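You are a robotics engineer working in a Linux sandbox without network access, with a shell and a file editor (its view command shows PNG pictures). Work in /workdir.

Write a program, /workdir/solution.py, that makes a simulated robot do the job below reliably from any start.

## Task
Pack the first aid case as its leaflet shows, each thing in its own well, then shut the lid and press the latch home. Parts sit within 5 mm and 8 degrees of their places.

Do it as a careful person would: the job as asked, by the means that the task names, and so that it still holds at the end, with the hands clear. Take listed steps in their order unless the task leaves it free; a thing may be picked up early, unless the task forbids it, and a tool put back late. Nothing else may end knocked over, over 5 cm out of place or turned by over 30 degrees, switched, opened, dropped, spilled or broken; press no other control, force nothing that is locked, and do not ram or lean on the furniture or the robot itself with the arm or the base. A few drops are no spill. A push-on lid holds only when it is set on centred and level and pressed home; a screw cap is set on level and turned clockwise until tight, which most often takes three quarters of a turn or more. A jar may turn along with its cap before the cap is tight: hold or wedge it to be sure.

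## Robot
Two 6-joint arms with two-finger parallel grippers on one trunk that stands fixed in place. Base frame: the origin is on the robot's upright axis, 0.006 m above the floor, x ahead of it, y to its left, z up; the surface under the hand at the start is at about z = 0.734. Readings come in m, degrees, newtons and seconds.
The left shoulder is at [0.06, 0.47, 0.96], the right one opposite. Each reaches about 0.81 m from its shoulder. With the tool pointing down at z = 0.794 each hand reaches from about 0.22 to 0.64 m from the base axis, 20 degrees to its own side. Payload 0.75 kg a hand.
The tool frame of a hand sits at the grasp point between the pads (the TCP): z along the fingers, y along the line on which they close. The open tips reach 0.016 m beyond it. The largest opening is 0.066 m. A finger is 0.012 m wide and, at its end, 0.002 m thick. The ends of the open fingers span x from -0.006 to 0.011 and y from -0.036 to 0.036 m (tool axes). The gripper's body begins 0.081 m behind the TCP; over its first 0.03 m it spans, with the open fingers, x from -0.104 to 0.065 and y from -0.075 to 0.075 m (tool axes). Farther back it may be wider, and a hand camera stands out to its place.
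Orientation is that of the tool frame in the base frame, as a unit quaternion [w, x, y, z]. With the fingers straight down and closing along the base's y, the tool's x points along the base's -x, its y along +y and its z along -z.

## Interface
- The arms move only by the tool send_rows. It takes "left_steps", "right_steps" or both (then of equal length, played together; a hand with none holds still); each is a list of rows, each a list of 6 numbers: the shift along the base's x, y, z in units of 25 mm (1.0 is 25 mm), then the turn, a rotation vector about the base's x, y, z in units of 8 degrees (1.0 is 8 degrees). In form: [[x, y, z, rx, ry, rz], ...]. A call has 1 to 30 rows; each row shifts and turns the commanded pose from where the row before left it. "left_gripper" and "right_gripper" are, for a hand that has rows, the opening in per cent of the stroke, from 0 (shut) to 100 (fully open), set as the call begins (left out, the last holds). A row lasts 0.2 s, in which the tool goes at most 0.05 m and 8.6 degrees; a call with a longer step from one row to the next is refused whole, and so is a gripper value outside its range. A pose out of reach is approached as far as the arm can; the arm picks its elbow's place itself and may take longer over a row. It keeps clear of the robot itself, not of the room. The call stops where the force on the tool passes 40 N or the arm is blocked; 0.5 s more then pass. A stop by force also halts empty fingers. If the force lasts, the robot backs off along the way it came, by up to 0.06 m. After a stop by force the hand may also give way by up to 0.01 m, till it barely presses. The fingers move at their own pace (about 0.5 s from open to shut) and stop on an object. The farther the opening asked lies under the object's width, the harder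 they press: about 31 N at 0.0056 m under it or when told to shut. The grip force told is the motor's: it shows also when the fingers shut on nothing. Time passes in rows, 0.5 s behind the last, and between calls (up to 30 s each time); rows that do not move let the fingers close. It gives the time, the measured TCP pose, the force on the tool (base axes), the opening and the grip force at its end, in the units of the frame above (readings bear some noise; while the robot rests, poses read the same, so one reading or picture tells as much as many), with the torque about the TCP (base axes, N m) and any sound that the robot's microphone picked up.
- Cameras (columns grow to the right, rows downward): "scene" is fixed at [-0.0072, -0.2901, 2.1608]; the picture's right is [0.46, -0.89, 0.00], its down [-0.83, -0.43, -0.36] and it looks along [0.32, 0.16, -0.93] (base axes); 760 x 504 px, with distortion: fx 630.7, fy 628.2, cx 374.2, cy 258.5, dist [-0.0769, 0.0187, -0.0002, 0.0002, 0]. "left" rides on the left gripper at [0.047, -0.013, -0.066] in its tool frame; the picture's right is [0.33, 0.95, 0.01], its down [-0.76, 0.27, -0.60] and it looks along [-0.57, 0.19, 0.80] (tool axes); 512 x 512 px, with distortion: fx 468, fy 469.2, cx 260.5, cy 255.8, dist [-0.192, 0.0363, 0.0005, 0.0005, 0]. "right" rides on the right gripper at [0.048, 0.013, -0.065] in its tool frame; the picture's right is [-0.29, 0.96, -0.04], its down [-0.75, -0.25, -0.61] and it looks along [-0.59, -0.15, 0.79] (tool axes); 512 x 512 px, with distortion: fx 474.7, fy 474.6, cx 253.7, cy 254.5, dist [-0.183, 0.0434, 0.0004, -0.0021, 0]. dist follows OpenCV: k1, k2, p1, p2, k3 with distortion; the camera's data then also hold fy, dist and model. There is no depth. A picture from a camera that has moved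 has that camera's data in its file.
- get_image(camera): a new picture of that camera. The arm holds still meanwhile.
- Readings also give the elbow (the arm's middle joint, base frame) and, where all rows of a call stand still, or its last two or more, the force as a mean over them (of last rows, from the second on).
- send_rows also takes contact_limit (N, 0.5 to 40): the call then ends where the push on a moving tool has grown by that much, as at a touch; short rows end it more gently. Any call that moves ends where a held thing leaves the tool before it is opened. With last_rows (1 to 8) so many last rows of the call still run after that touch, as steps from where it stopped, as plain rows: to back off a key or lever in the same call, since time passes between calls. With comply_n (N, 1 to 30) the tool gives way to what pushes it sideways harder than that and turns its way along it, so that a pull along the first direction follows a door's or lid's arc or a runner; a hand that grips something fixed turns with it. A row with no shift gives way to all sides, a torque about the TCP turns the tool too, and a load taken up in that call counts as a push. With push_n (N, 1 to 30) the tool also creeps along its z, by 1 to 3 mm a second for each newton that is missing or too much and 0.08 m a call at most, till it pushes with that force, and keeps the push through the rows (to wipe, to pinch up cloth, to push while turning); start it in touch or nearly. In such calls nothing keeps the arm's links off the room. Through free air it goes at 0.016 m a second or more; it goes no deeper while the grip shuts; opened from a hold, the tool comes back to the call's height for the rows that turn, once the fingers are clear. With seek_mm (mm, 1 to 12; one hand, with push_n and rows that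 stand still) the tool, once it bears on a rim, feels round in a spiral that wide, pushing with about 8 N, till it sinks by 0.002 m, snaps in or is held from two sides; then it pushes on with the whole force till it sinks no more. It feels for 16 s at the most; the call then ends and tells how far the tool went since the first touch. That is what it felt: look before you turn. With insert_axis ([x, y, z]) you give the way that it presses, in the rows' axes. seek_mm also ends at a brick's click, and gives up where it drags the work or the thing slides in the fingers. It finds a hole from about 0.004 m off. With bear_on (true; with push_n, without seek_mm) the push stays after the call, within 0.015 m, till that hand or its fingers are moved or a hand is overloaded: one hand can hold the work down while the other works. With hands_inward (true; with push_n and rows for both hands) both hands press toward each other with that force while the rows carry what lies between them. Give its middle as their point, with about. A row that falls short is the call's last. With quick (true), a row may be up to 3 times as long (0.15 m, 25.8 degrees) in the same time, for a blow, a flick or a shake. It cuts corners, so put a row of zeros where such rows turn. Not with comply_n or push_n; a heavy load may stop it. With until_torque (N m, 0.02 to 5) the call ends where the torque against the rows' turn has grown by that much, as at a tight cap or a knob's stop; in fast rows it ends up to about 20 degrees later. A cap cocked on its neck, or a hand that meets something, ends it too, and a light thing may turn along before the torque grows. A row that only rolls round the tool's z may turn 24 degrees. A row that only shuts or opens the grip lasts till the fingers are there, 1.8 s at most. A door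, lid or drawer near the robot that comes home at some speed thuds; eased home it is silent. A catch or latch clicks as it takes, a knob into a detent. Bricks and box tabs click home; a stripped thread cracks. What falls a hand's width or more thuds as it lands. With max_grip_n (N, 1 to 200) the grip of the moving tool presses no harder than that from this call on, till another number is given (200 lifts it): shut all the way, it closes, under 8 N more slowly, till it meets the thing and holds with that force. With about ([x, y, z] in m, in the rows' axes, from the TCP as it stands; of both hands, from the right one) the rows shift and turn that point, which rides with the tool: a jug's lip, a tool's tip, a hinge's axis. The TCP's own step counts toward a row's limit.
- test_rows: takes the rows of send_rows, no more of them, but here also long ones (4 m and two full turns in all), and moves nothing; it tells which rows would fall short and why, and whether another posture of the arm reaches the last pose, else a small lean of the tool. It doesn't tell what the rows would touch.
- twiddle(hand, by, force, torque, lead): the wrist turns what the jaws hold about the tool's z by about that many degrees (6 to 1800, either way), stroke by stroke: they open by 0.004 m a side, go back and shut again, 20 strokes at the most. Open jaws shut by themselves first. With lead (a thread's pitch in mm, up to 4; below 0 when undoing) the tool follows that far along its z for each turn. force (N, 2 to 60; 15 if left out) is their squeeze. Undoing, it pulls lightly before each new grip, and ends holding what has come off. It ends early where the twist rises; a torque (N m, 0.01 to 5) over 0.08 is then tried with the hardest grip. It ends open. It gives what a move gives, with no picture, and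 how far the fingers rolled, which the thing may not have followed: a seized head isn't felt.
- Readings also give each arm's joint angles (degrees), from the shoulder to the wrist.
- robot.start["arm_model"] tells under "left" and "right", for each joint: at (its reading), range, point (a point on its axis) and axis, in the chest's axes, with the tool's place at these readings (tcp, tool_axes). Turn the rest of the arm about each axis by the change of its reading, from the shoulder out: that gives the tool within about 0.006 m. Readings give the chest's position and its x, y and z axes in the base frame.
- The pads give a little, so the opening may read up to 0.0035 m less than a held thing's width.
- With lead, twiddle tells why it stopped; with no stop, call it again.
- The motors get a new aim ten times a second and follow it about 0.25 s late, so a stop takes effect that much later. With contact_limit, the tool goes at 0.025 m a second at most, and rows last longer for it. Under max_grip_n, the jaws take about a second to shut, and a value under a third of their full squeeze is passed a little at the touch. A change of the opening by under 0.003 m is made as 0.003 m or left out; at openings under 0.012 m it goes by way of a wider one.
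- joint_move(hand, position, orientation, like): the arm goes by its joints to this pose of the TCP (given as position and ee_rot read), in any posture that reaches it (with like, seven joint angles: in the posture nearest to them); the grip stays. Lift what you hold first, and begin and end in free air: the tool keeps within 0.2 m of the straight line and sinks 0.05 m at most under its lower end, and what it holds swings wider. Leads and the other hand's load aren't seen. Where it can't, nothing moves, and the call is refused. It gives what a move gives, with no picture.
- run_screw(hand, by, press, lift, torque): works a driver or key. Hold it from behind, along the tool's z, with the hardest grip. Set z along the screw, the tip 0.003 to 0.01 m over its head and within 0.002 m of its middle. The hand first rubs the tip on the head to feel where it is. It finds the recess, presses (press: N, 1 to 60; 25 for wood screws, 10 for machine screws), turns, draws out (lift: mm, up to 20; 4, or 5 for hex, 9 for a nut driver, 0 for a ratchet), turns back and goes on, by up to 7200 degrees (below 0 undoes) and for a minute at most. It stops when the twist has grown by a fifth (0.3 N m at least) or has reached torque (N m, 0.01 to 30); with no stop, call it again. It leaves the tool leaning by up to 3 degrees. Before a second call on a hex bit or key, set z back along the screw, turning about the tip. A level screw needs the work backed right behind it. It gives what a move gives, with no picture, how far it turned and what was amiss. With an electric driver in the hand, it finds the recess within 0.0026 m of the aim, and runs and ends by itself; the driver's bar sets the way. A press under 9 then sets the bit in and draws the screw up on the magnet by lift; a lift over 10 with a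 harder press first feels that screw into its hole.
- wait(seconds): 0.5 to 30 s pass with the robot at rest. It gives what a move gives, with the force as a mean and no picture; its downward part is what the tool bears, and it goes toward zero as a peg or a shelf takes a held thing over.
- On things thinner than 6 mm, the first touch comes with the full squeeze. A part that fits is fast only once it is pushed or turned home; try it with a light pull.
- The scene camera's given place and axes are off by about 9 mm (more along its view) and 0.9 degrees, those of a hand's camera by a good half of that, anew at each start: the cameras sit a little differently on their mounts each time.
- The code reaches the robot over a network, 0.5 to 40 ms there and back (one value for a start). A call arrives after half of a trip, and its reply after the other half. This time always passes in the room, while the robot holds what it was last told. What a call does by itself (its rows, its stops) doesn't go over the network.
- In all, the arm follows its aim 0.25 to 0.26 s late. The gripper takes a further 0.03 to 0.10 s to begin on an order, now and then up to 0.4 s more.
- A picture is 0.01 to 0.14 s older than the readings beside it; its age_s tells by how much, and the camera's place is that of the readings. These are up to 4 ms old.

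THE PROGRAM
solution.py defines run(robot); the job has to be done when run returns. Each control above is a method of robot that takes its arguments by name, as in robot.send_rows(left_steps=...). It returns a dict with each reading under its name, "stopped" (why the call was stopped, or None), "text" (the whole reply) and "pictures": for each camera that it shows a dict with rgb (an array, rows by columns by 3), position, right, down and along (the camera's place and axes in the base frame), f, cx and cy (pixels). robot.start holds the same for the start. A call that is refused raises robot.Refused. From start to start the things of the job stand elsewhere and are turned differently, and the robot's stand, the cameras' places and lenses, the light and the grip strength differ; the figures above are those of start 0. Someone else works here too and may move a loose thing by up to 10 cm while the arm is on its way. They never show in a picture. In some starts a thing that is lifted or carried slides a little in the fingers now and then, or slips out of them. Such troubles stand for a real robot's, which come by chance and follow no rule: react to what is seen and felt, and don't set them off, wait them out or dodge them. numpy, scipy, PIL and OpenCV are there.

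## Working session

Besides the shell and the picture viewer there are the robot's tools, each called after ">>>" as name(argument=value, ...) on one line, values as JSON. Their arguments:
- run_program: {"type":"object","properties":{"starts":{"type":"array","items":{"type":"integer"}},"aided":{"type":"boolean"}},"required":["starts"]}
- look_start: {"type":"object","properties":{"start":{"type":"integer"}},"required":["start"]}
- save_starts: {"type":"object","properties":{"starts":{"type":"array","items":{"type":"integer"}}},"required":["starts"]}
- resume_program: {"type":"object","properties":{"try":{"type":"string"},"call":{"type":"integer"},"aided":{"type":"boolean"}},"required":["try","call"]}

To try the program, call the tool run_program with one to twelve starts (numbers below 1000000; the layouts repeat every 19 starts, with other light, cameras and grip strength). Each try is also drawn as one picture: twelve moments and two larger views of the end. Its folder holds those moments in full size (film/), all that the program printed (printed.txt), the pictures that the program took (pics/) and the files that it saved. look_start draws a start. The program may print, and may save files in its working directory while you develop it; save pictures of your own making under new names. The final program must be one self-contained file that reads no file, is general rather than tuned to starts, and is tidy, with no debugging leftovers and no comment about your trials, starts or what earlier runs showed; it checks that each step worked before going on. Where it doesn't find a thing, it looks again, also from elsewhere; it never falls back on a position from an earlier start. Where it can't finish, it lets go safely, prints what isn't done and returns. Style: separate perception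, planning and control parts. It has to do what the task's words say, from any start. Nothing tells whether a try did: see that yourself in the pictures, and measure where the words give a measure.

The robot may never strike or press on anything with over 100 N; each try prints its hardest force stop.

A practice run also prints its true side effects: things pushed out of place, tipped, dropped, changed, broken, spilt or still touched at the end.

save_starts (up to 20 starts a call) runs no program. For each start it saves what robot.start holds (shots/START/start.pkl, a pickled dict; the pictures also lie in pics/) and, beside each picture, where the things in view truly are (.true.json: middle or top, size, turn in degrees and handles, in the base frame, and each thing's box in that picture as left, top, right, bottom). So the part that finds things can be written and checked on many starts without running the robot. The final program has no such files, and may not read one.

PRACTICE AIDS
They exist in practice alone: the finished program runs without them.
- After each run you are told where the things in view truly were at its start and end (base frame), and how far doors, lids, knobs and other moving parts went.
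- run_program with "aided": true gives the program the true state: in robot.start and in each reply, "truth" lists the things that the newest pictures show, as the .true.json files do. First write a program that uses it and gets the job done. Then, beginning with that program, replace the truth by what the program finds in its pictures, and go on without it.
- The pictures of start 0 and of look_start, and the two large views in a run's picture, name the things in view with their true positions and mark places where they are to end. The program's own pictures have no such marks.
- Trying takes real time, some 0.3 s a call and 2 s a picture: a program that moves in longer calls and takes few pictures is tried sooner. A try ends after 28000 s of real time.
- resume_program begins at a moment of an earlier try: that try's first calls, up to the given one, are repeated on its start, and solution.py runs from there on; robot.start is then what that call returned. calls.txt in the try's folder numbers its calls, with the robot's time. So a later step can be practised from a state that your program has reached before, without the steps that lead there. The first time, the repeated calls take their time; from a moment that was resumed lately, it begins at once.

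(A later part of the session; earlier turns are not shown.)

```bash
cd /workdir && cat src/20_things.py src/40_find.py
```

```text
@dataclass
class Grasps:
    """Tool poses in a thing's frame, with the width gripped and how poor a hold each gives."""
    poses: np.ndarray
    widths: np.ndarray
    costs: np.ndarray

    @classmethod
    def around(cls, shape, contacts, tilts, backs=(0,)):
        """From contacts (frame with y across the jaws, width, cost), tilted about that y.

        With `backs` the contact comes that much nearer to the fingertips than the pads' middle.
        """
        rows = [(frame @ turn(1, tilt * DEG) @ DOWN @ shift(*-PAD - back * MM * Z), width * MM, cost + 0.08 * back)
                for frame, width, cost in contacts for tilt in tilts for back in backs]
        poses, widths, costs = (np.array(column) for column in zip(*rows))
        points = carry(inverse(poses), shape.edges[::3, :3])
        behind = points[..., 2] < np.where(points[..., 0] > 0.03, -0.05, -0.064)
        clear = ~np.any(behind & (points[..., 0] < 0.07) & (points[..., 0] > -0.03), 1)
        for number in np.flatnonzero(clear):
            tips = [finger_points(side, widths[number] + 8 * MM, np.arange(-24, 17, 4)) for side in (-1, 1)]
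            tips = carry(poses[number], np.reshape(tips, (-1, 3)))
            clear[number] = block_distance(tips[:, None] - shape.blocks[:, :3], shape.blocks[:, 3:]).min() > 3 * MM
        return cls(poses[clear], widths[clear], costs[clear])


@dataclass
class Print:
    """A printed face: a grid of points on it, and whether ink makes each lighter (1) or darker (-1)."""
    normal: np.ndarray
    points: np.ndarray
    ink: np.ndarray

    @classmethod
    def of_lines(cls, half, normal, up, lines, shade):
        """On a box; the lines run along y, with half length, bottom and top in shares of the half face."""
        u, v = np.meshgrid(np.linspace(-0.9, 0.9, 40), np.linspace(-0.88, 0.88, 40))
        ink = sum((np.abs(u) < length) & (v > bottom) & (v < top) for length, bottom, top in lines)
        return cls(normal, (normal + u[..., None] * Y + v[..., None] * up) * half, shade * ink.astype(float))


@dataclass(eq=False)
class Kind:
    name: str
    shape: Shape
    rests: list = field(default_factory=lambda: [np.eye(4)])  # on a level top, the usual one first
    symmetry: np.ndarray = field(default_factory=lambda: np.eye(4)[None])
    grasps: Grasps = None
    squeeze: float = 20.0
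    pinch: float = STROKE  # how far under its width the jaws may close
    release: float = 5 * MM  # how far over its width they must open to let it go
    round: bool = False
    soft: bool = False
    cant: float = 0.4  # how far off level the jaws may close on it
    prints: list = field(default_factory=list)
    lookalikes: np.ndarray = None  # turns that hardly change its outline, so that only its print tells them apart
    dented: Shape = None  # how it looks once the jaws have shut on it beyond that pinch

    @property
    def proof(self):
        """The share of its edges that must show to tell it for sure; white things have nothing else."""
        return {TRAY: 0.55, WHITE_CARTON: 0.45, CASE: 0.5}.get(self, 0.28)


def carton(name, size, colour, title, shade):
    x, y, z = np.array(size) / 2
    shape = Shape(2.0).box((-x, x), (-y, y), (-z, z), colour).finish()
    contacts = []
    for facing, width, length in ((turn(2, np.pi / 2), 2 * x, y), (np.eye(4), 2 * y, x)):
        for along in np.linspace(10 - length, length - 10, 1 + 2 * int(length / 18)) if width < 55 else ():
            for depth, cost in ((2, 1.0), (7, 0.3), (14, 0.0)):
                contacts.append((facing @ shift(along * MM, 0, (z - depth) * MM), width,
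                                 cost + (along / 40) ** 2 + (width > 48)))
    rests = [shift(z=z * MM), shift(z=x * MM) @ turn(1, np.pi / 2), shift(z=y * MM) @ turn(0, np.pi / 2)]
    prints = [Print.of_lines(shape.half, *face, shade) for face in ((X, Z, title), (-X, Z, title), (Z, X, [(0.82, -0.18, 0.18)]))]
    return Kind(name, shape, rests, turn(2, np.array([0, np.pi])), Grasps.around(shape, contacts, np.arange(-70, 71, 5)),
                squeeze=8.0, prints=prints, lookalikes=turn(0, np.arange(0, 360, 90 if abs(y - z) < 3 else 180) * DEG))


def cylinder(name, profile, posts, holds, backs=(0,), lies=False, either_end=False, facets=10, **traits):
    """A round thing; `posts` enclose it, `holds` are heights to grip at, with width and cost.

    It may be put down rolled by a multiple of `facets` degrees.
    """
    shape = Shape(2.0).lathe(profile)
    for radius, heights in posts:
        shape.post(0, 0, radius, heights)
    shape.finish()
    rests = [shift(z=shape.half[2]), shift(z=(posts[0][0] - 1.2 * lies) * MM) @ turn(1, np.pi / 2)]
    symmetry = turn(2, np.arange(0, 360, facets) * DEG)
    if either_end:
        symmetry = np.concatenate([symmetry, DOWN @ symmetry])
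    contacts = [(shift(z=height * MM) @ turn(2, roll * DEG), width, cost)
                for height, width, cost in holds for roll in range(0, facets, 10)]
    return Kind(name, shape, rests[::-1] if lies else rests, symmetry,
                Grasps.around(shape, contacts, np.arange(-112.5, 113, 7.5), backs), round=True, **traits)


def bottle(name, colour):
    profile = [(0, -58.6, colour, 0), (21.9, -58.6, colour, 1), (22, -29.9, colour, 0), (22.5, -29.9, GREY, 1),
               (22.5, 16, GREY, 1), (22, 16, colour, 0), (22, 20, colour, 0), (18.9, 33, colour, 0),
               (12.2, 40.5, colour, 0), (12, 42, colour, 0), (14.2, 42, WHITE, 1), (14.2, 57, WHITE, 0),
               (13.1, 58.8, WHITE, 1), (0, 58.8, WHITE, 0)]
    return cylinder(name, profile, [(22.2, (-58.6, 30)), (14.2, (30, 58.6))], [(50, 28.4, 0.0), (5, 44.4, 1.0)])


def roll_profile(waist, radius, half):
    upper = [(waist + 0.8, 13.8, WHITE, 1), (waist, 13.8, BEIGE, 0), (radius, half - 2.1, BEIGE, 0),
             (radius - 2.1, half, BEIGE, 1), (0, half, BEIGE, 0)]
    return [(r, -z, BEIGE, sharp) for r, z, _, sharp in upper[::-1]] + upper


def bandage(name, radius, half, holds, backs, **traits):
    return cylinder(name, roll_profile(radius, radius, half), [(radius, (-half, half))],
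                    [(height, 2 * radius, cost) for height, cost in holds],
                    backs, lies=True, either_end=True, soft=True, squeeze=2.0, **traits)


def pot():
    profile = [(0, -22.2, RED, 0), (20.5, -22.2, RED, 1), (20.5, -11.1, RED, 0), (21, -11.1, GREY, 1),
               (21, 8, GREY, 1), (21.1, 20.6, RED, 0), (19.9, 22.1, RED, 1), (0, 22.1, RED, 0)]
    return cylinder("red balm pot", profile, [(20.7, (-22.2, 22.2))], [(20, 41.4, 0.8), (15, 41.4, 0.0), (5, 41.4, 0.2)])


def reel():
    profile = [(9.3, -12.3, RED, 0), (10.0, -13.3, RED, 1), (19.2, -13.3, RED, 1), (19.2, -11.7, RED, 0), (19.2, 11.7, GREY, 0),
               (19.2, 13.3, RED, 1), (10.0, 13.3, RED, 1), (9.3, 12.3, RED, 0), (9.3, -12.3, GREY, 0)]
    return cylinder("plaster tape reel", profile, [(19.2, (-13.3, 13.3))],
                    [(9, 38.4, 0.3), (4, 38.4, 0.0)], (0, 5), either_end=True)


def tray():
    shape = Shape().tub(59.6, 76.9, 27.6, 3, LILAC).box((19.1, 21.5), (-74.4, 74.4), (3, 27.6), LILAC)
    shape.box((-57.1, 19.1), (-1.2, 1.2), (3, 25.6), LILAC)
    peg = [(7.9, 3, LILAC, 1), (7.9, 17.2, LILAC, 1), (4.9, 21.1, LILAC, 1), (0, 21.1, LILAC, 0)]
    for side in (-1, 1):
        shape.box((21.5, 57.1), (35.1 * side - 1.2, 35.1 * side + 1.2), (3, 23.6), LILAC)
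        shape.lathe(peg, -19.7, 37.6 * side).post(-19.7, 37.6 * side, 7.9, (3, 21.1))
    contacts = [(shift(x * MM, 0, 19 * MM), WALL, abs(x) / 15) for x in (0, -12, -24)]
    contacts += [(shift(20.3 * MM, y * MM, 19 * MM) @ turn(2, np.pi / 2), WALL, 1.5) for y in (-18, 18)]
    contacts += [(frame @ turn(2, np.pi), width, cost) for frame, width, cost in contacts]
    return Kind("lift out tray", shape.finish(), squeeze=200.0,
                grasps=Grasps.around(shape, contacts, np.arange(-55, 56, 5)))


def case():
    shape = Shape().tub(133, 81.1, RIM, FLOOR, WHITE).box((-7.75, -5.1), (-78.7, 78.7), (FLOOR, 76.1), WHITE)
    for ys in ((-78.7, -73.9), (73.9, 78.7)):
        shape.faces((-130, -7.8), ys, (58.7, LEDGE), WHITE)
        shape.block((-130, -7.8), ys, (58.7, LEDGE)).outline((-130, -7.8), ys, LEDGE)
    wells = [(16.75, y, 20, 20, 47.7, BEIGE) for y in (-51.35, 0, 51.35)]
    wells += [(57.3, 0, 19.5, 41.7, 37.6, YELLOW), (-36.6, 32.6, 19.45, 30.3, 18.7, PURPLE),
              (-91.8, 0, 27.35, 58.9, 18.7, GREY)]
    for x, y, a, b, top, colour in wells:
        shape.walls((x - a, x + a), (y - b, y + b), (FLOOR, top), 3.2, colour)
        shape.frame((x - a, x + a), (y - b, y + b), (FLOOR, top))
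        for z in (FLOOR, top - 1.6):
            shape.outline((x - a + 3.2, x + a - 3.2), (y - b + 3.2, y + b - 3.2), z)
    rings = [(103.75, 39.5, 26.3, 42.7, BLUE), (103.75, -39.5, 26.3, 42.7, BROWN), (-36.6, -34.6, 25, 18.7, RED)]
    for x, y, r, top, colour in rings:
        profile = [(r, FLOOR, colour, 1), (r, top, colour, 1), (r - 1.5, top, colour, 0),
                   (r - 2.9, top - 2, colour, 1), (r - 2.9, FLOOR, colour, 1)]
        shape.lathe(profile, x, y).post(x, y, r, (FLOOR, top), 2.9)
    contacts = [(shift(-6.4 * MM, y * MM, 66 * MM) @ turn(2, np.pi / 2), abs(y) / 50) for y in (-40, 0, 40)]
    contacts += [(shift(x * MM, -79.9 * MM, 85 * MM), 1 + abs(x) / 80) for x in (-105, -80, -40, 20, 60, 105)]
    contacts += [(shift(x * MM, y * MM, (82 + abs(y) / 15) * MM) @ turn(2, np.pi / 2), 2.0)
                 for x in (-131.8, 131.8) for y in (-45, -20, 0, 25, 50)]
    contacts = [(frame @ turn(0, cant * DEG) @ turn(2, flip), WALL + 0.3 * abs(cant) + (cant / 11) ** 2, cost + 0.1 * abs(cant))
                for frame, cost in contacts for flip in (0, np.pi) for cant in range(-42, 43, 14)]
    return Kind("first aid case", shape.finish(), [shift(z=2.5 * MM)], squeeze=200.0, cant=0.7,
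                grasps=Grasps.around(shape, contacts, np.arange(-60, 61, 10)))


def latch():
    shape = Shape(1.5).box((-38, 38), (-5.8, -3.2), (-34, 3.1), GREEN)
    shape.faces((-38, 38), (-3.2, 3), (-3, 3), GREEN)
    for a, b in ((11.6, 4.2), (4.2, 11.6)):
        shape.faces((-a, a), (-6, -5.8), (-13.2 - b, -13.2 + b), WHITE)
    arm = np.array([(0, 0, 11.6), (4.2, 0, 11.6), (4.2, 0, 4.2), (11.6, 0, 4.2), (11.6, 0, 0)])
    for mirror, k in itertools.product(itertools.product((-1, 1), (1,), (-1, 1)), range(4)):
        shape.line(*arm[k:k + 2] * mirror + (0, -6, -13.2))
    return Kind("latch", shape.finish())


FLOOR, LEDGE, RIM = 4.0, 61.6, 93.05
HINGE, LATCH_PIVOT = shift(0, 83.6 * MM, 95.5 * MM), shift(0, -169.3 * MM, 10.8 * MM)
LID = Shape().box((-133, 133), (-165, -2.5), (-2.5, 41), WHITE).block((-56, 56), (-92, -35), (41, 56)).finish()
LATCH_FACE = np.array([0, -5.8, -27]) * MM  # where the latch is pressed
CASE_BULK = Shape().box((-133, 133), (-88, 88), (-2, RIM), WHITE).finish()
CASE, LATCH, TRAY, POT, REEL = case(), latch(), tray(), pot(), reel()
WHITE_CARTON = carton("white dressing carton", (45.4, 108.5, 35.5), WHITE, [(0.24, 0.42, 0.78), (0.38, -0.1, 0.26)], -1)
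PURPLE_CARTON = carton("purple lozenge carton", (29.6, 51.3, 49.3), PURPLE, [(0.56, 0.39, 0.64), (0.8, -0.02, 0.22)], 1)
YELLOW_CARTON = carton("yellow plaster carton", (29.6, 73.9, 76.9), YELLOW, [(0.8, 0.36, 0.62), (0.8, -0.08, 0.18)], -1)
SALINE, ANTISEPTIC = bottle("small saline bottle", (150, 190, 225)), bottle("small antiseptic bottle", BROWN)
LONG_BANDAGE = bandage("long crepe bandage", 14.9, 49.3, [(39, 0.4), (32, 0.1), (22, 0.0)], (0, 4), release=2 * MM)
SHORT_BANDAGE = bandage("short crepe bandage", 13.9, 29.6, [(0, 0.0), (10, 12.0), (20, 16.0)], (5,), facets=180,
                        pinch=6 * MM, release=3.5 * MM)


@dataclass(eq=False)
class Seat:
    """Where a thing belongs in its holder, and the ways in which it may be let go there."""
    kind: Kind
    holder: Kind
    foot: tuple  # the middle of its underside
    depth: float  # how far its well or peg guides it
    leans: tuple = ()  # degrees that it may still lean when let go
    gaps: tuple = (0,)  # how far above the bottom it may be let go
    fall: float = 0.1  # the cost of each mm of that
    rest: int = 0
    facing: float = 0.0
    play: tuple = (1, 1, 0.7, 1, 1, 2)  # mm and degrees
    sidestep: float = 0.0  # mm along the holder's x, once past its rim, to clear a lower wall
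    proof: float = 0.27  # the share of its edges that must show there
    ends: float = 0.0  # where the well is a loose fit: the height at which fingertips can centre it by its ends

    @property
    def pose(self):
        return shift(*np.array(self.foot) * MM) @ turn(2, self.facing) @ self.kind.rests[self.rest]

    def takes(self, pose, ideal):
        """Whether a thing at this pose can only be in the seat."""
        miss = (pose - ideal)[:3, 3] / MM
        return (np.hypot(*miss[:2]) < 2 + 2.5 * self.play[0] and abs(miss[2]) < 2.5 + 0.15 * self.depth
                and twist(self.kind, pose, ideal) < (2 + 2.3 * max(self.play[3:])) * DEG)

    def releases(self):
        """Poses in the holder and their costs."""
        tips = [(0, 0)] + list(itertools.product(self.leans, np.arange(0, 360, 45 if self.kind.round else 90)))
        foot, rows = shift(*np.array(self.foot) * MM), []
        for (lean, towards), gap in itertools.product(tips, self.gaps):
            tip = turn(2, towards * DEG) @ turn(1, lean * DEG) @ turn(2, -towards * DEG)
            pose = foot @ tip @ inverse(foot) @ self.pose
            sunk = [carry(p, self.kind.shape.edges[:, :3])[:, 2].min() for p in (self.pose, pose)]
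            rows.append((shift(z=gap * MM + sunk[0] - sunk[1]) @ pose, 0.2 * lean + self.fall * (gap - self.gaps[0])))
        return (np.array(column) for column in zip(*rows))


# The leaflet's steps in their order; within a step the order is free.
STEPS = (
    [Seat(WHITE_CARTON, CASE, (-91.8, 0, FLOOR), 14.7, (4, 8, 12), (0, 8, 17, 26, 35)),
     Seat(PURPLE_CARTON, CASE, (-36.6, 32.6, FLOOR), 14.7, (4, 8), (0, 8, 17, 26)),
     Seat(POT, CASE, (-36.6, -34.6, FLOOR), 14.7, (4, 8), (0, 8, 17, 26))],
    [Seat(YELLOW_CARTON, CASE, (57.3, 0, FLOOR), 33.6, (3,), (2, 10, 18))],
    [Seat(LONG_BANDAGE, CASE, (16.75, y, FLOOR), 43.7, (), (5, 13, 24), rest=1, play=(2.2, 2.2, 1, 3, 3, 2))
     for y in (51.35, 0, -51.35)],
    [Seat(SALINE, CASE, (103.75, 39.5, FLOOR), 38.7, (), (1, 10)),
     Seat(ANTISEPTIC, CASE, (103.75, -39.5, FLOOR), 38.7, (), (1, 10))],
    [Seat(TRAY, CASE, (-69.2, 0, LEDGE), RIM - LEDGE, play=(1, 1, 0.7, 0.6, 0.6, 0.7), sidestep=-2, proof=0.58)],
    [Seat(SHORT_BANDAGE, TRAY, (39.3, 0, 3), 24.6, (6,), (9, 12, 15, 18, 22, 26), fall=0.35, facing=np.pi / 2,
          play=(3, 3, 1, 1, 1, 4), ends=25.2),
     *(Seat(REEL, TRAY, (-19.7, y, 3), 18.1, (), (1, 6, 12)) for y in (37.6, -37.6))],
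)
TRAY_SEAT = STEPS[4][0]
SEATS = [seat for step in STEPS for seat in step]
DESK = np.array([0.35, 0.6])  # half the table's top


def lid_pose(angle):
    return HINGE @ turn(0, -np.asarray(angle))


def latch_pose(lid, angle):
    return lid_pose(lid) @ LATCH_PIVOT @ turn(0, -np.asarray(angle))
< truncated lines 265-448 >
....28) and match.surprise < 7:
            self.world.absorb(view, thing, match)
            return True
        return False if match.share > 0.3 else None

    def has_moved(self, view, thing, spread):
        """Whether the thing fits the view clearly better if it is allowed to have moved by so much."""
        stayed = self.examine(view, thing)
        with self.world.supposing():
            self.world.loosen(thing, spread)
            moved = self.examine(view, thing)
        return bool(stayed and moved) and moved.score > max(1.12 * stayed.score, 0.25)

    def certain(self, view, thing):
        """Like `confirm`, but for a thing that may not be there at all."""
        match = self.examine(view, thing)
        if match is None or match.share < 0.6 or match.score < thing.kind.proof or match.score * match.colour < 0.22:
            return False
        self.world.absorb(view, thing, match)
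        return True

    def suppose(self, views, thing, pose, spread):
        """How well the views show a thing near a pose in its holder, and where they put it there."""
        world = self.world
        with world.supposing():
            world.put(thing, world.pose(thing.holder) @ pose, spread, thing.holder)
            marks = []
            for view in views + views[:-1]:
                world.forget_drift(view.hand)
                self.confirm(view, thing.holder)
                match = self.examine(view, thing)
                marks.append(match.score * min(match.colour / 0.7, 1) ** 2 if match else 0)
                if match:
                    world.absorb(view, thing, match)
            return np.mean(marks[-len(views):]), inverse(world.pose(thing.holder)) @ world.pose(thing)

    def in_sight(self, view, points):
        camera, world = self.world.camera(view), self.world
        local = carry(inverse(camera), points) / world.scale
        solids = world.solids(camera, (), view.stances)
        solids += [(shape, scaled(inverse(camera) @ pose, 1 / world.scale)) for shape, pose in world.covers()]
        clear = trace(solids, local / np.maximum(local[:, 2:], 1e-3), Z)[0] > local[:, 2] - 0.01
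        return clear & view.picture.shows(view.picture.project(local)) & (local[:, 2] < 0.85)


class Finder:
    """Looks for the table, the leaflet and the things in views, without knowing where they are."""

    def __init__(self, world, eyes):
        self.world, self.eyes = world, eyes
        self.random = np.random.default_rng(0)
        self.patterns = {kind: Pattern(kind, self.random) for kind in [CASE, *(seat.kind for seat in SEATS), LATCH]}

    def _bare(self, views, points):
        """How surely the views show the bare table at each point; 0.4 where none can tell."""
        world, total, count = self.world, 0.04, 0.1
        hiding = [(CASE_BULK, world.within(CASE, np.eye(4)))] + world.covers()
        for view in views:
            camera, shown = inverse(world.camera(view)), view.picture.valid[::2, ::2].astype(np.uint8)
            for shape, pose in hiding:
                outline = np.column_stack(view.cells(carry(camera @ pose, shape.skin * world.scale)))
                cv2.fillConvexPoly(shown, cv2.convexHull(outline.astype(np.int32)), 0)
            u, v = view.cells(carry(camera, points))
            bare = (view.classes[v, u, IS_TABLE] > 200) & (view.classes[v, u, IS_WHITE] < 80)
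            total, count = total + bare * shown[v, u], count + shown[v, u]
        return total / count

    def desk(self, views):
        """Fits the table's outline: bare table just inside it and none just outside."""
        run = np.linspace(-1, 1, 25)
        border = np.vstack([np.c_[run, 0 * run + k][:, ::order] for k in (-1, 1) for order in (1, -1)])
        rings = [border * (DESK + k * MM) for k in (-70, -35, -12, 12, 35, 70)]
        points, signs = np.pad(np.vstack(rings), ((0, 0), (0, 1))) + self.world.table * Z, np.repeat([1, -1], 300)

        def score(poses):
            return self._bare(views, carry(poses, points)) @ signs

        self.world.desk = climb(score, shift(0.57, -0.12)[None],
                                lambda poses, noise: poses @ to_pose(noise * doubt(30, 80, 0, 0, 0, 4)),
                                9, self.random)[0][0]

    def leaflet(self, views):
        """Fits the board by its place, turn and width: it hides the table, which shows all round it."""
        world = self.world
        along, up = np.linspace(-0.5, 0.5, 15), np.linspace(0, 0.35, 8)
        border = np.r_[np.c_[0 * along, along], np.c_[up, 0 * up + 0.5], np.c_[up, 0 * up - 0.5]]
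        outward = np.repeat([(-1, 0), (0, 1), (0, -1)], (15, 8, 8), 0)
        rings = np.pad([border + k * outward for k in (-0.12, -0.05, -0.015, 0.015, 0.05, 0.12)], ((0, 0), (0, 0), (0, 1)))

        def pose(guesses):
            return shift(guesses[..., 0], guesses[..., 1], world.table + 4 * MM) @ turn(2, guesses[..., 2]) @ LEAFLET_LEAN

        def score(guesses):
            points = carry(pose(guesses), rings.reshape(-1, 3) * guesses[:, 3, None, None])
            return self._bare(views, points) @ np.repeat([-1, 1], 3 * len(border)) - ((guesses[:, 3] - 0.42) / 0.03) ** 2

        guesses = self.random.uniform([0.45, -0.75, -0.4, 0.42], [0.85, 0.45, 0.4, 0.42], (2500, 4))
        guesses = guesses[np.argsort(-score(guesses))[:4]]
        guesses, scores = climb(score, guesses, lambda g, noise: g + noise[..., :4] * [0.015, 0.025, 0.08, 0.02],
                                8, self.random, 4)
        best = guesses[scores.argmax()]
        world.leaflet = leaflet_shape(best[3] + 0.012), pose(best)

    def _use_up(self, views, placed):
        """Strike from the views the colours that these shapes, with their poses and scales, account for."""
        for view in views:
            camera = inverse(self.world.camera(view))
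            for shape, pose, scale in placed:
                pose = scaled(camera @ pose, 1 / scale)
                u, v = view.cells(carry(pose, shape.skin))
                cells = np.mgrid[u.min():u.max():2, v.min():v.max():2].reshape(2, -1).T
                depth, _, colour = shape.cast(inverse(pose)[:3, 3], view.picture.rays(2 * cells) @ pose[:3, :3])
                (u, v), colour = cells[np.isfinite(depth)].T, colour[np.isfinite(depth)]
                used = np.zeros_like(view.classes)
                used[v, u, palette_odds(chroma(colour)).argmax(1)] = used[v, u, IN_VIEW] = 1
                view.classes[cv2.dilate(used, np.ones((3, 3))) > 0] = 0

    def _candidates(self, kind, views, fallen_at):
        """The most promising poses of a kind, by its colours alone."""
        world, pattern, random, tumbled = self.world, self.patterns[kind], self.random, fallen_at is not None
        cameras = [world.camera(view) for view in views]
        key = np.bincount(pattern.colours,
                          np.where(pattern.colours == IS_WHITE, 0.01, 1 + 9 * (pattern.colours == IS_YELLOW))).argmax()
        rests = scaled(np.array(kind.rests), world.scale)
        seeds = [np.zeros((0, 4, 4))]
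        for view, camera in zip(views, cameras):
            cells = np.argwhere(view.classes[..., key] > 150)[:, ::-1]
            spots = on_plane(camera, view.picture.rays(2 * cells), world.table + 0.05)
            on_desk = np.all(np.abs(carry(inverse(world.desk), spots)[:, :2]) < DESK, 1)
            cells = cells[np.linalg.norm((spots - fallen_at)[:, :2], axis=1) < 0.18 if tumbled else on_desk]
            if len(cells) < 12:
                continue
            count = 6000 if tumbled else 1500
            poses = turn(2, random.uniform(0, 2 * np.pi, count)) @ rests[random.integers(-len(rests), len(rests), count).clip(0)]
            poses[:, 2, 3] += world.table
            if tumbled:
                poses = shift(z=random.uniform(0, 0.1, count)) @ poses @ to_pose(
                    random.normal(size=(count, 6)) * doubt(0, 0, 0, 25, 25, 25))
            marks = carry(poses, random.choice(pattern.points[pattern.colours == key], (count, 1)) * world.scale)[:, 0]
            poses[:, :3, 3] += on_plane(camera, view.picture.rays(2 * random.choice(cells, count)), marks[:, 2:]) - marks
            seeds.append(poses[np.argsort(-pattern.score(view, camera, poses, world.scale, tumbled))[:count // 15]])

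        def score(poses):
            scores = [pattern.score(view, camera, poses, world.scale, tumbled) for view, camera in zip(views, cameras)]
            tipped = np.abs(np.abs(poses[:, 2, 2]) - abs(rests[0, 2, 2]))
            return np.average(np.sort(scores, 0)[:-4:-1], 0, (5, 3, 2)[:len(views)]) - 0.1 * tipped * (not tumbled)

        def vary(poses, noise):
            steps = noise * doubt(6, 6, 6 * tumbled, 15 * tumbled, 15 * tumbled, 15)
            return shift(*np.moveaxis(poses[:, :3, 3], -1, 0)) @ to_pose(steps) @ scaled(poses, 0)

        def distinct(poses, scores, most):
            chosen = []
            for pose in poses[np.argsort(-scores)[:(scores > 0.2).sum()]]:
                if len(chosen) < most and all(offset(kind, pose, other) > 0.02 for other in chosen):
                    chosen.append(pose)
            return np.array(chosen)

        seeds = np.concatenate(seeds)
        seeds = distinct(seeds, score(seeds), 40 if tumbled else 14)
        return distinct(*climb(score, seeds, vary, 6 + 14 * tumbled, random, 12), 20 if tumbled else 7) if len(seeds) else []

    def _try(self, kind, pose, views, spread):
        """How well the best views show the thing near this pose, and the pose that they give."""
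        world, pattern = self.world, self.patterns[kind]
        with world.supposing():
            thing = world.add(kind, pose, spread)
            merits = [pattern.score(view, world.camera(view), pose[None], world.scale)[0] for view in views]
            best, marks = [views[k] for k in np.argsort(merits)[:-4:-1]], []
            for view in best:
                world.forget_drift(view.hand)
                match = self.eyes.examine(view, thing)
                if match and match.score > 0.2 and match.share > 0.3:
                    world.absorb(view, thing, match)
                    marks.append(match.score * match.colour)
            fitted = shift(*pose[:3, 3]) @ to_pose(world.state[thing.slot]) @ scaled(pose, 0)
        usual = abs(abs(pose[2, 2]) - abs(kind.rests[0][2, 2])) < 0.5
        return sum(sorted(marks)[-2:]) / min(len(views), 2) * (1 if usual else 0.7), fitted

    def things(self, kinds, views, spread, fallen_at=None):
        """Adds to the world those of the kinds (one entry for each thing) that the views show.

        They rest on the bare table, unless they have fallen at a given place: there they may lie anyhow.
        """
        world, wanted, found, tumbled = self.world, list(kinds), [], fallen_at is not None
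        if not views:
            return found
        views = [View(view.hand, view.picture, view.stances, classify(view.picture)) for view in views]
        known = [(thing.kind.shape, world.pose(thing)) for thing in world.things] + world.covers()
        self._use_up(views, [(*pair, world.scale) for pair in known] + ([(*world.leaflet, 1)] if world.leaflet else []))
        for rank in range(3):  # other things have white parts, so the white carton comes last
            group = [kind for kind in dict.fromkeys(kinds) if {TRAY: 0, WHITE_CARTON: 2}.get(kind, 1) == rank]
            trials = [(*self._try(kind, pose @ turn(2, spin), views, spread), kind) for kind in group
                      for pose in self._candidates(kind, views, fallen_at) for spin in (0, np.pi)[:1 + (kind is TRAY)]]
            for mark, pose, kind in sorted(trials, key=lambda trial: -trial[0]):
                free = not any(self._overlap(kind, pose, thing, tumbled) for thing in world.things)
                if mark > 0.4 * kind.proof and kind in wanted and free:
                    wanted.remove(kind)
                    found.append(world.add(kind, pose @ turn(2, kind.round * tumbled * heading(pose[2, :2])), spread / 2))
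                    self._use_up(views, [(kind.shape, pose, world.scale)])
        return found

    def moved_case(self, view):
        """Looks for the case, with all that is in it, some way from where it was; tells whether it is found."""
        world, case = self.world, self.world.first(CASE)
        before, spread = world.pose(case), doubt(18, 18, 0.3, 0.1, 0.1, 7)

        def mark(pose):
            with world.supposing():
                world.put(case, pose, spread)
                match = self.eyes.examine(view, case)
                return match.score * min(match.count / 300, 1) if match else 0

        grid = np.mgrid[-0.1:0.11:0.05, -0.1:0.11:0.05, -36:37:18].reshape(3, -1)
        best = max(before @ shift(*grid[:2]) @ turn(2, grid[2] * DEG), key=mark)
        if mark(best) < 0.42:
            return False
        world.put(case, best, spread)
        return self.eyes.confirm(view, case)

    def covers(self, view):
        """Measures by the latch how far it and the lid stand open; tells whether the view shows it."""
        world, case, fits = self.world, self.world.first(CASE), [(0.42, None)]
        for lids, angle in itertools.product((np.arange(116) * DEG, np.array([world.lid])), np.arange(0, 81, 10) * DEG):
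            poses = world.within(CASE, latch_pose(lids, angle))
            guess = poses[self.patterns[LATCH].score(view, world.camera(view), poses, world.scale).argmax()]
            with world.supposing():
                thing = world.add(LATCH, guess, doubt(0.7, 2, 2, 6, 0.2, 0.2), case)
                if (match := self.eyes.examine(view, thing)) and match.share > 0.6:
                    world.absorb(view, thing, match)
                    fits.append((match.score * min(match.colour / 0.6, 1), inverse(world.pose(case)) @ world.pose(thing)))
        pose = max(fits, key=lambda fit: fit[0])[1]
        if pose is not None:
            world.lid, world.latch = np.maximum(cover_angles(scaled(pose, 1 / world.scale)), 0)
        return pose is not None

    def _overlap(self, kind, pose, thing, tumbled):
        blocks = (CASE_BULK if thing.kind is CASE and not tumbled else thing.kind.shape).blocks
        core = kind.shape.middle + (kind.shape.skin[:100] - kind.shape.middle) * np.linspace(0, 0.7, 100)[:, None]
        points = carry(scaled(inverse(self.world.pose(thing)) @ pose, 1 / self.world.scale), core)
        return block_distance(points[:, None] - blocks[:, :3], blocks[:, 3:]).min() < -0.8 * MM


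def offset(kind, a, b):
    """About how far a thing's outer parts move between two poses, apart from its symmetry."""
    return np.linalg.norm(a[:3, 3] - b[:3, 3]) + twist(kind, a, b) * kind.shape.reach


def twist(kind, a, b):
    """The angle between two poses of a thing, apart from its symmetry."""
    turns = (inverse(a) @ b @ kind.symmetry)[:, :3, :3]
    return np.arccos(np.clip((turns[:, 2, 2] if kind.round else (np.trace(turns, 0, 1, 2) - 1) / 2).max(), -1, 1))
```

```bash
cd /workdir && sed -n 255,280p src/20_things.py; sed -n 1,175p src/40_find.py
```

```text
SEATS = [seat for step in STEPS for seat in step]
DESK = np.array([0.35, 0.6])  # half the table's top


def lid_pose(angle):
    return HINGE @ turn(0, -np.asarray(angle))


def latch_pose(lid, angle):
    return lid_pose(lid) @ LATCH_PIVOT @ turn(0, -np.asarray(angle))


def cover_angles(pose):
    """How far lid and latch stand open, from the latch's pose in the case."""
    lid = wrap(heading(LATCH_PIVOT[1:3, 3]) - heading((pose - HINGE)[1:3, 3]))
    return lid, wrap(-heading(pose[1:3, 1]) - lid)


def leaflet_shape(width):
    """The leaflet's board; it leans back from its lower edge, which lies along y."""
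    return Shape(8.0).box((0, 0.75 * width / MM), (-width / 2 / MM, width / 2 / MM), (-4, 0), PAPER).finish()


LEAFLET_LEAN = turn(1, -62 * DEG)


# The tints that each colour takes: chroma and its spread, first when pale or shaded, then when full.
PALETTE = np.array([[(-0.09, -0.09, 0.030), (-0.12, -0.13, 0.040)], [(-0.02, -0.06, 0.035), (0.03, 0.07, 0.045)],
                    [(0.14, -0.11, 0.045), (0.11, -0.24, 0.050)], [(0.07, -0.45, 0.070), (0.16, -1.70, 0.120)],
                    [(0.04, 0.22, 0.060), (0.45, 0.80, 0.150)], [(-0.19, 0.01, 0.045), (-0.40, 0.25, 0.110)],
                    [(0.28, -0.28, 0.070), (0.62, -0.75, 0.160)], [(0.45, -0.01, 0.100), (1.30, 0.00, 0.270)],
                    [(-0.35, -0.24, 0.070), (-1.20, -0.60, 0.180)]], np.float32)
IS_TABLE, IS_WHITE, IS_BEIGE, IS_YELLOW, IS_PURPLE, IS_BLUE, IS_BROWN, IS_RED, IS_GREEN, IN_VIEW = range(10)


def palette_odds(tints):
    start, run = PALETTE[:, 0].T, (PALETTE[:, 1] - PALETTE[:, 0]).T
    red, blue = (tints[..., k, None] - start[k] for k in (0, 1))
    part = np.clip((red * run[0] + blue * run[1]) / (run[0] ** 2 + run[1] ** 2), 0, 1)
    return np.exp(-0.5 * ((red - part * run[0]) ** 2 + (blue - part * run[1]) ** 2) / (start[2] + part * run[2]) ** 2)


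def classify(picture):
    """For every second pixel, how well it passes for each colour of the palette (0 to 255)."""
    rgb, valid = picture.gain * cv2.blur(picture.raw, (3, 3))[::2, ::2], picture.valid[::2, ::2]
    light = np.log(rgb.max(-1) + 15)
    light -= np.percentile(light[valid], 50) if valid.any() else 0
    odds = palette_odds(chroma(rgb))
    odds /= np.maximum(odds.max(-1, keepdims=True), 0.03)
    odds[..., IS_WHITE] *= np.clip(2 * light + 2.3, 0, 1)
    return (255 * valid[..., None] * np.dstack([odds, valid])).astype(np.uint8)


def on_plane(camera, rays, height):
    """Where a camera's rays meet a level plane."""
    rays = rays @ camera[:3, :3].T
    return camera[:3, 3] + rays * (height - camera[2, 3]) / np.minimum(rays[..., 2:], -1e-3)


def climb(score, guesses, vary, rounds, random, families=1):
    """Improves the best guesses by ever smaller random changes; gives them with their scores."""
    for size in np.geomspace(1, 0.12, rounds):
        brood = np.concatenate([guesses[None], vary(guesses, size * random.normal(size=(400 // families, len(guesses), 6)))])
        scores = score(brood.reshape((-1,) + guesses.shape[1:])).reshape(brood.shape[:2])
        guesses = brood[scores.argmax(0), np.arange(len(guesses))]
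    return guesses, scores.max(0)


class Pattern:
    """Points on a shape with their colours, and points just around it that should lack them."""

    def __init__(self, kind, random):
        shape, rows = kind.shape, []
        for way in unit(random.normal(size=(150, 3)) + 2.5 * Z * (kind in (CASE, TRAY))):
            eye = shape.middle + way
            rays = shape.middle + random.uniform(-1, 1, (30, 3)) * shape.half - eye
            depth, normal, colour = shape.cast(eye, rays)
            rows.append(np.c_[eye + depth[:, None] * rays, normal, colour][np.isfinite(depth)])
        rows = np.vstack(rows)
        colours = palette_odds(chroma(rows[:, 6:])).argmax(1)
        share = np.bincount(colours)[colours] ** -0.7
        picks = random.choice(len(rows), 200 if kind is CASE else 90, False, share / share.sum())
        self.points, self.normals, self.colours = rows[picks, :3], rows[picks, 3:6], colours[picks]
        ways = unit(random.normal(size=(600, 3)))
        height = shape.skin[:500] @ ways.T
        outermost = (height > height.max(0) - 1.5 * MM) * random.uniform(size=height.shape)
        picks = np.flatnonzero(outermost.any(1))[:90]
        self.ways = ways[outermost[picks].argmax(1)]
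        self.halo, self.contrast = shape.skin[picks] + 5 * MM * self.ways, 0.1 if kind is CASE else 0.6
        self.own = {IS_GREEN} if kind is LATCH else set(self.colours)

    def score(self, view, camera, poses, scale, on_white=False):
        """How well a picture bears out each of the poses; on a white ground only the coloured parts tell."""
        poses = scaled(inverse(camera) @ poses, 1 / scale).astype(np.float32)
        towards = unit(inverse(poses)[:, :3, 3])
        u, v = view.cells(carry(poses, self.points.astype(np.float32)))
        facing, agreement = np.maximum(towards @ self.normals.T, 0), view.classes[v, u, self.colours]
        telling = np.maximum(agreement, view.classes[v, u, IN_VIEW]).clip(255 if on_white else 80)
        facing *= (self.colours != IS_WHITE) | (not on_white)
        inside = (facing * agreement).sum(1) / ((facing * telling).sum(1) + 1e-9)
        u, v = view.cells(carry(poses, self.halo.astype(np.float32)))
        grazing = np.exp(-(towards @ self.ways.T / 0.3) ** 2)
        outside = np.max([view.classes[v, u, colour] for colour in self.own], 0) / 255
        return inside - self.contrast * (grazing * outside).sum(1) / (grazing.sum(1) + 1e-9)


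def detail(image, seen):
    """The part of an image that is seen, without its grain and its shading."""
    fine, coarse = (cv2.GaussianBlur(image * seen, (0, 0), size) / (cv2.GaussianBlur(seen, (0, 0), size) + 1e-6) for size in (1.5, 4))
    return (fine - coarse) * seen


class Eyes:
    """Takes pictures with the hands' cameras and checks in them what the world believes."""

    def __init__(self, robot, world):
        self.robot, self.world = robot, world
        self.tints = {hand: np.zeros((100, 100)) for hand in HANDS}
        self.gains = {hand: np.ones(3, np.float32) for hand in HANDS}

    def take(self, hand):
        world = self.world
        picture = Picture(self.robot.get_image(camera=hand)["pictures"][hand])
        picture.hide_fingers(world.mount(hand), world.stances[hand].opening)
        picture.gain = self.gains[hand]
        view = View(hand, picture, world.stances)
        if world.camera(view)[2, 3] > world.table + 0.33:
            self._balance(view)
        view.classes = classify(picture)
        return view

    def _balance(self, view):
        """Set the camera's colour gains so that the commonest tint on the table is the table's."""
        picture, camera = view.picture, self.world.camera(view)
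        pixels = np.argwhere(picture.valid[::8, ::8])[:, ::-1] * 8
        spots = on_plane(camera, picture.rays(pixels), self.world.table)
        bare = trace(self.world.solids(camera), picture.rays(pixels), Z)[2] < 0
        u, v = pixels[bare & (np.abs(spots[:, 0] - 0.43) < 0.17) & (np.abs(spots[:, 1] + 0.1) < 0.45)].T
        self.tints[view.hand] += np.histogram2d(*chroma(cv2.blur(picture.rgb, (7, 7))[v, u]).T, 100, [(-0.6, 0.4)] * 2)[0]
        counts = cv2.GaussianBlur(self.tints[view.hand], (0, 0), 2.5)
        if counts.sum() > 300:
            tint = np.array(np.unravel_index(counts.argmax(), counts.shape)) / 100 - 0.595
            self.gains[view.hand][[0, 2]] = np.exp(1.1 * (chroma(TABLE) - tint))

    def likeness(self, view, thing, pose):
        """The share of a thing, posed so in the camera, that is in view, and how well its colours agree."""
        shape, picture = self.world.looks(thing.kind), view.picture
        grid = np.mgrid[-0.9:1:0.3, -0.9:1:0.3, -0.9:1:0.3].reshape(3, -1).T
        points = carry(pose, shape.middle + grid * shape.half)
        rays = points / np.maximum(points[:, 2:], 1e-3)
        depth, _, colour = shape.cast(inverse(pose)[:3, 3], rays @ pose[:3, :3])
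        others = self.world.solids(self.world.camera(view), [thing], view.stances)
        seen = (depth < trace(others, rays, Z)[0]) & picture.shows(picture.project(points))
        u, v = view.cells(points[seen])
        agreement = view.classes[v, u, palette_odds(chroma(colour[seen])).argmax(1)] / 255
        rgb = picture.raw[2 * v, 2 * u]
        telling = np.where((rgb.min(-1) > 170) | (rgb.max(-1) < 80), np.maximum(agreement, 0.2), 1)  # glare and deep shade
        return seen.sum() / max(np.isfinite(depth).sum(), 1), agreement.sum() / max(telling.sum(), 1)

    def legibility(self, view, thing, pose):
        """How well the view shows the print of a thing, if it is posed so in the camera."""
        picture, total = view.picture, 0.0
        others = self.world.solids(self.world.camera(view), [thing], view.stances)
        for face in thing.kind.prints:
            points = carry(pose, face.points.reshape(-1, 3))
            pixels, facing = picture.project(points), -unit(points.mean(0)) @ pose[:3, :3] @ face.normal
            seen = picture.shows(pixels) & (points[:, 2] < trace(others, points / points[:, 2:], Z)[0])
            if facing < 0.2 or seen.mean() < 0.4:
                continue
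            seen, pixels = seen.reshape(face.ink.shape).astype(float), pixels.reshape(*face.ink.shape, 2).astype(np.float32)
            brightness = np.log(cv2.remap(picture.rgb[..., 1], pixels, None, cv2.INTER_LINEAR) + 10.0)
            a, b = (unit(detail(image, seen).ravel()) for image in (brightness, face.ink))
            total += max(a @ b, 0) ** 2 * seen.mean()
        return total

    def examine(self, view, thing):
        """The match of a thing in a view, or None if too little of it is in sight."""
        if self.likeness(view, thing, self.world.seen_from(view, thing))[0] < 0.06:
            return None
        match = self.world.match(view, thing)
        if match is None or match.count < 25:
            return None
        match.share, match.colour = self.likeness(view, thing, match.pose)
        if thing.kind.soft and match.colour > 0.75:  # a dent takes some of its edges away
            match.score += 0.4 * np.clip(0.5 - match.score, 0, match.score)
        return match

    def confirm(self, view, thing):
        """Whether the view shows the thing where it is believed to be; None if it can't tell."""
        match = self.examine(view, thing)
        if match is None:
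            return None
        mark = match.score * np.clip(match.colour / 0.6, 0.58, 1)
        if mark > (0.2 if thing.holder in HANDS or thing.kind.soft else 0.28) and match.surprise < 7:
            self.world.absorb(view, thing, match)
            return True
        return False if match.share > 0.3 else None

    def has_moved(self, view, thing, spread):
        """Whether the thing fits the view clearly better if it is allowed to have moved by so much."""
        stayed = self.examine(view, thing)
```

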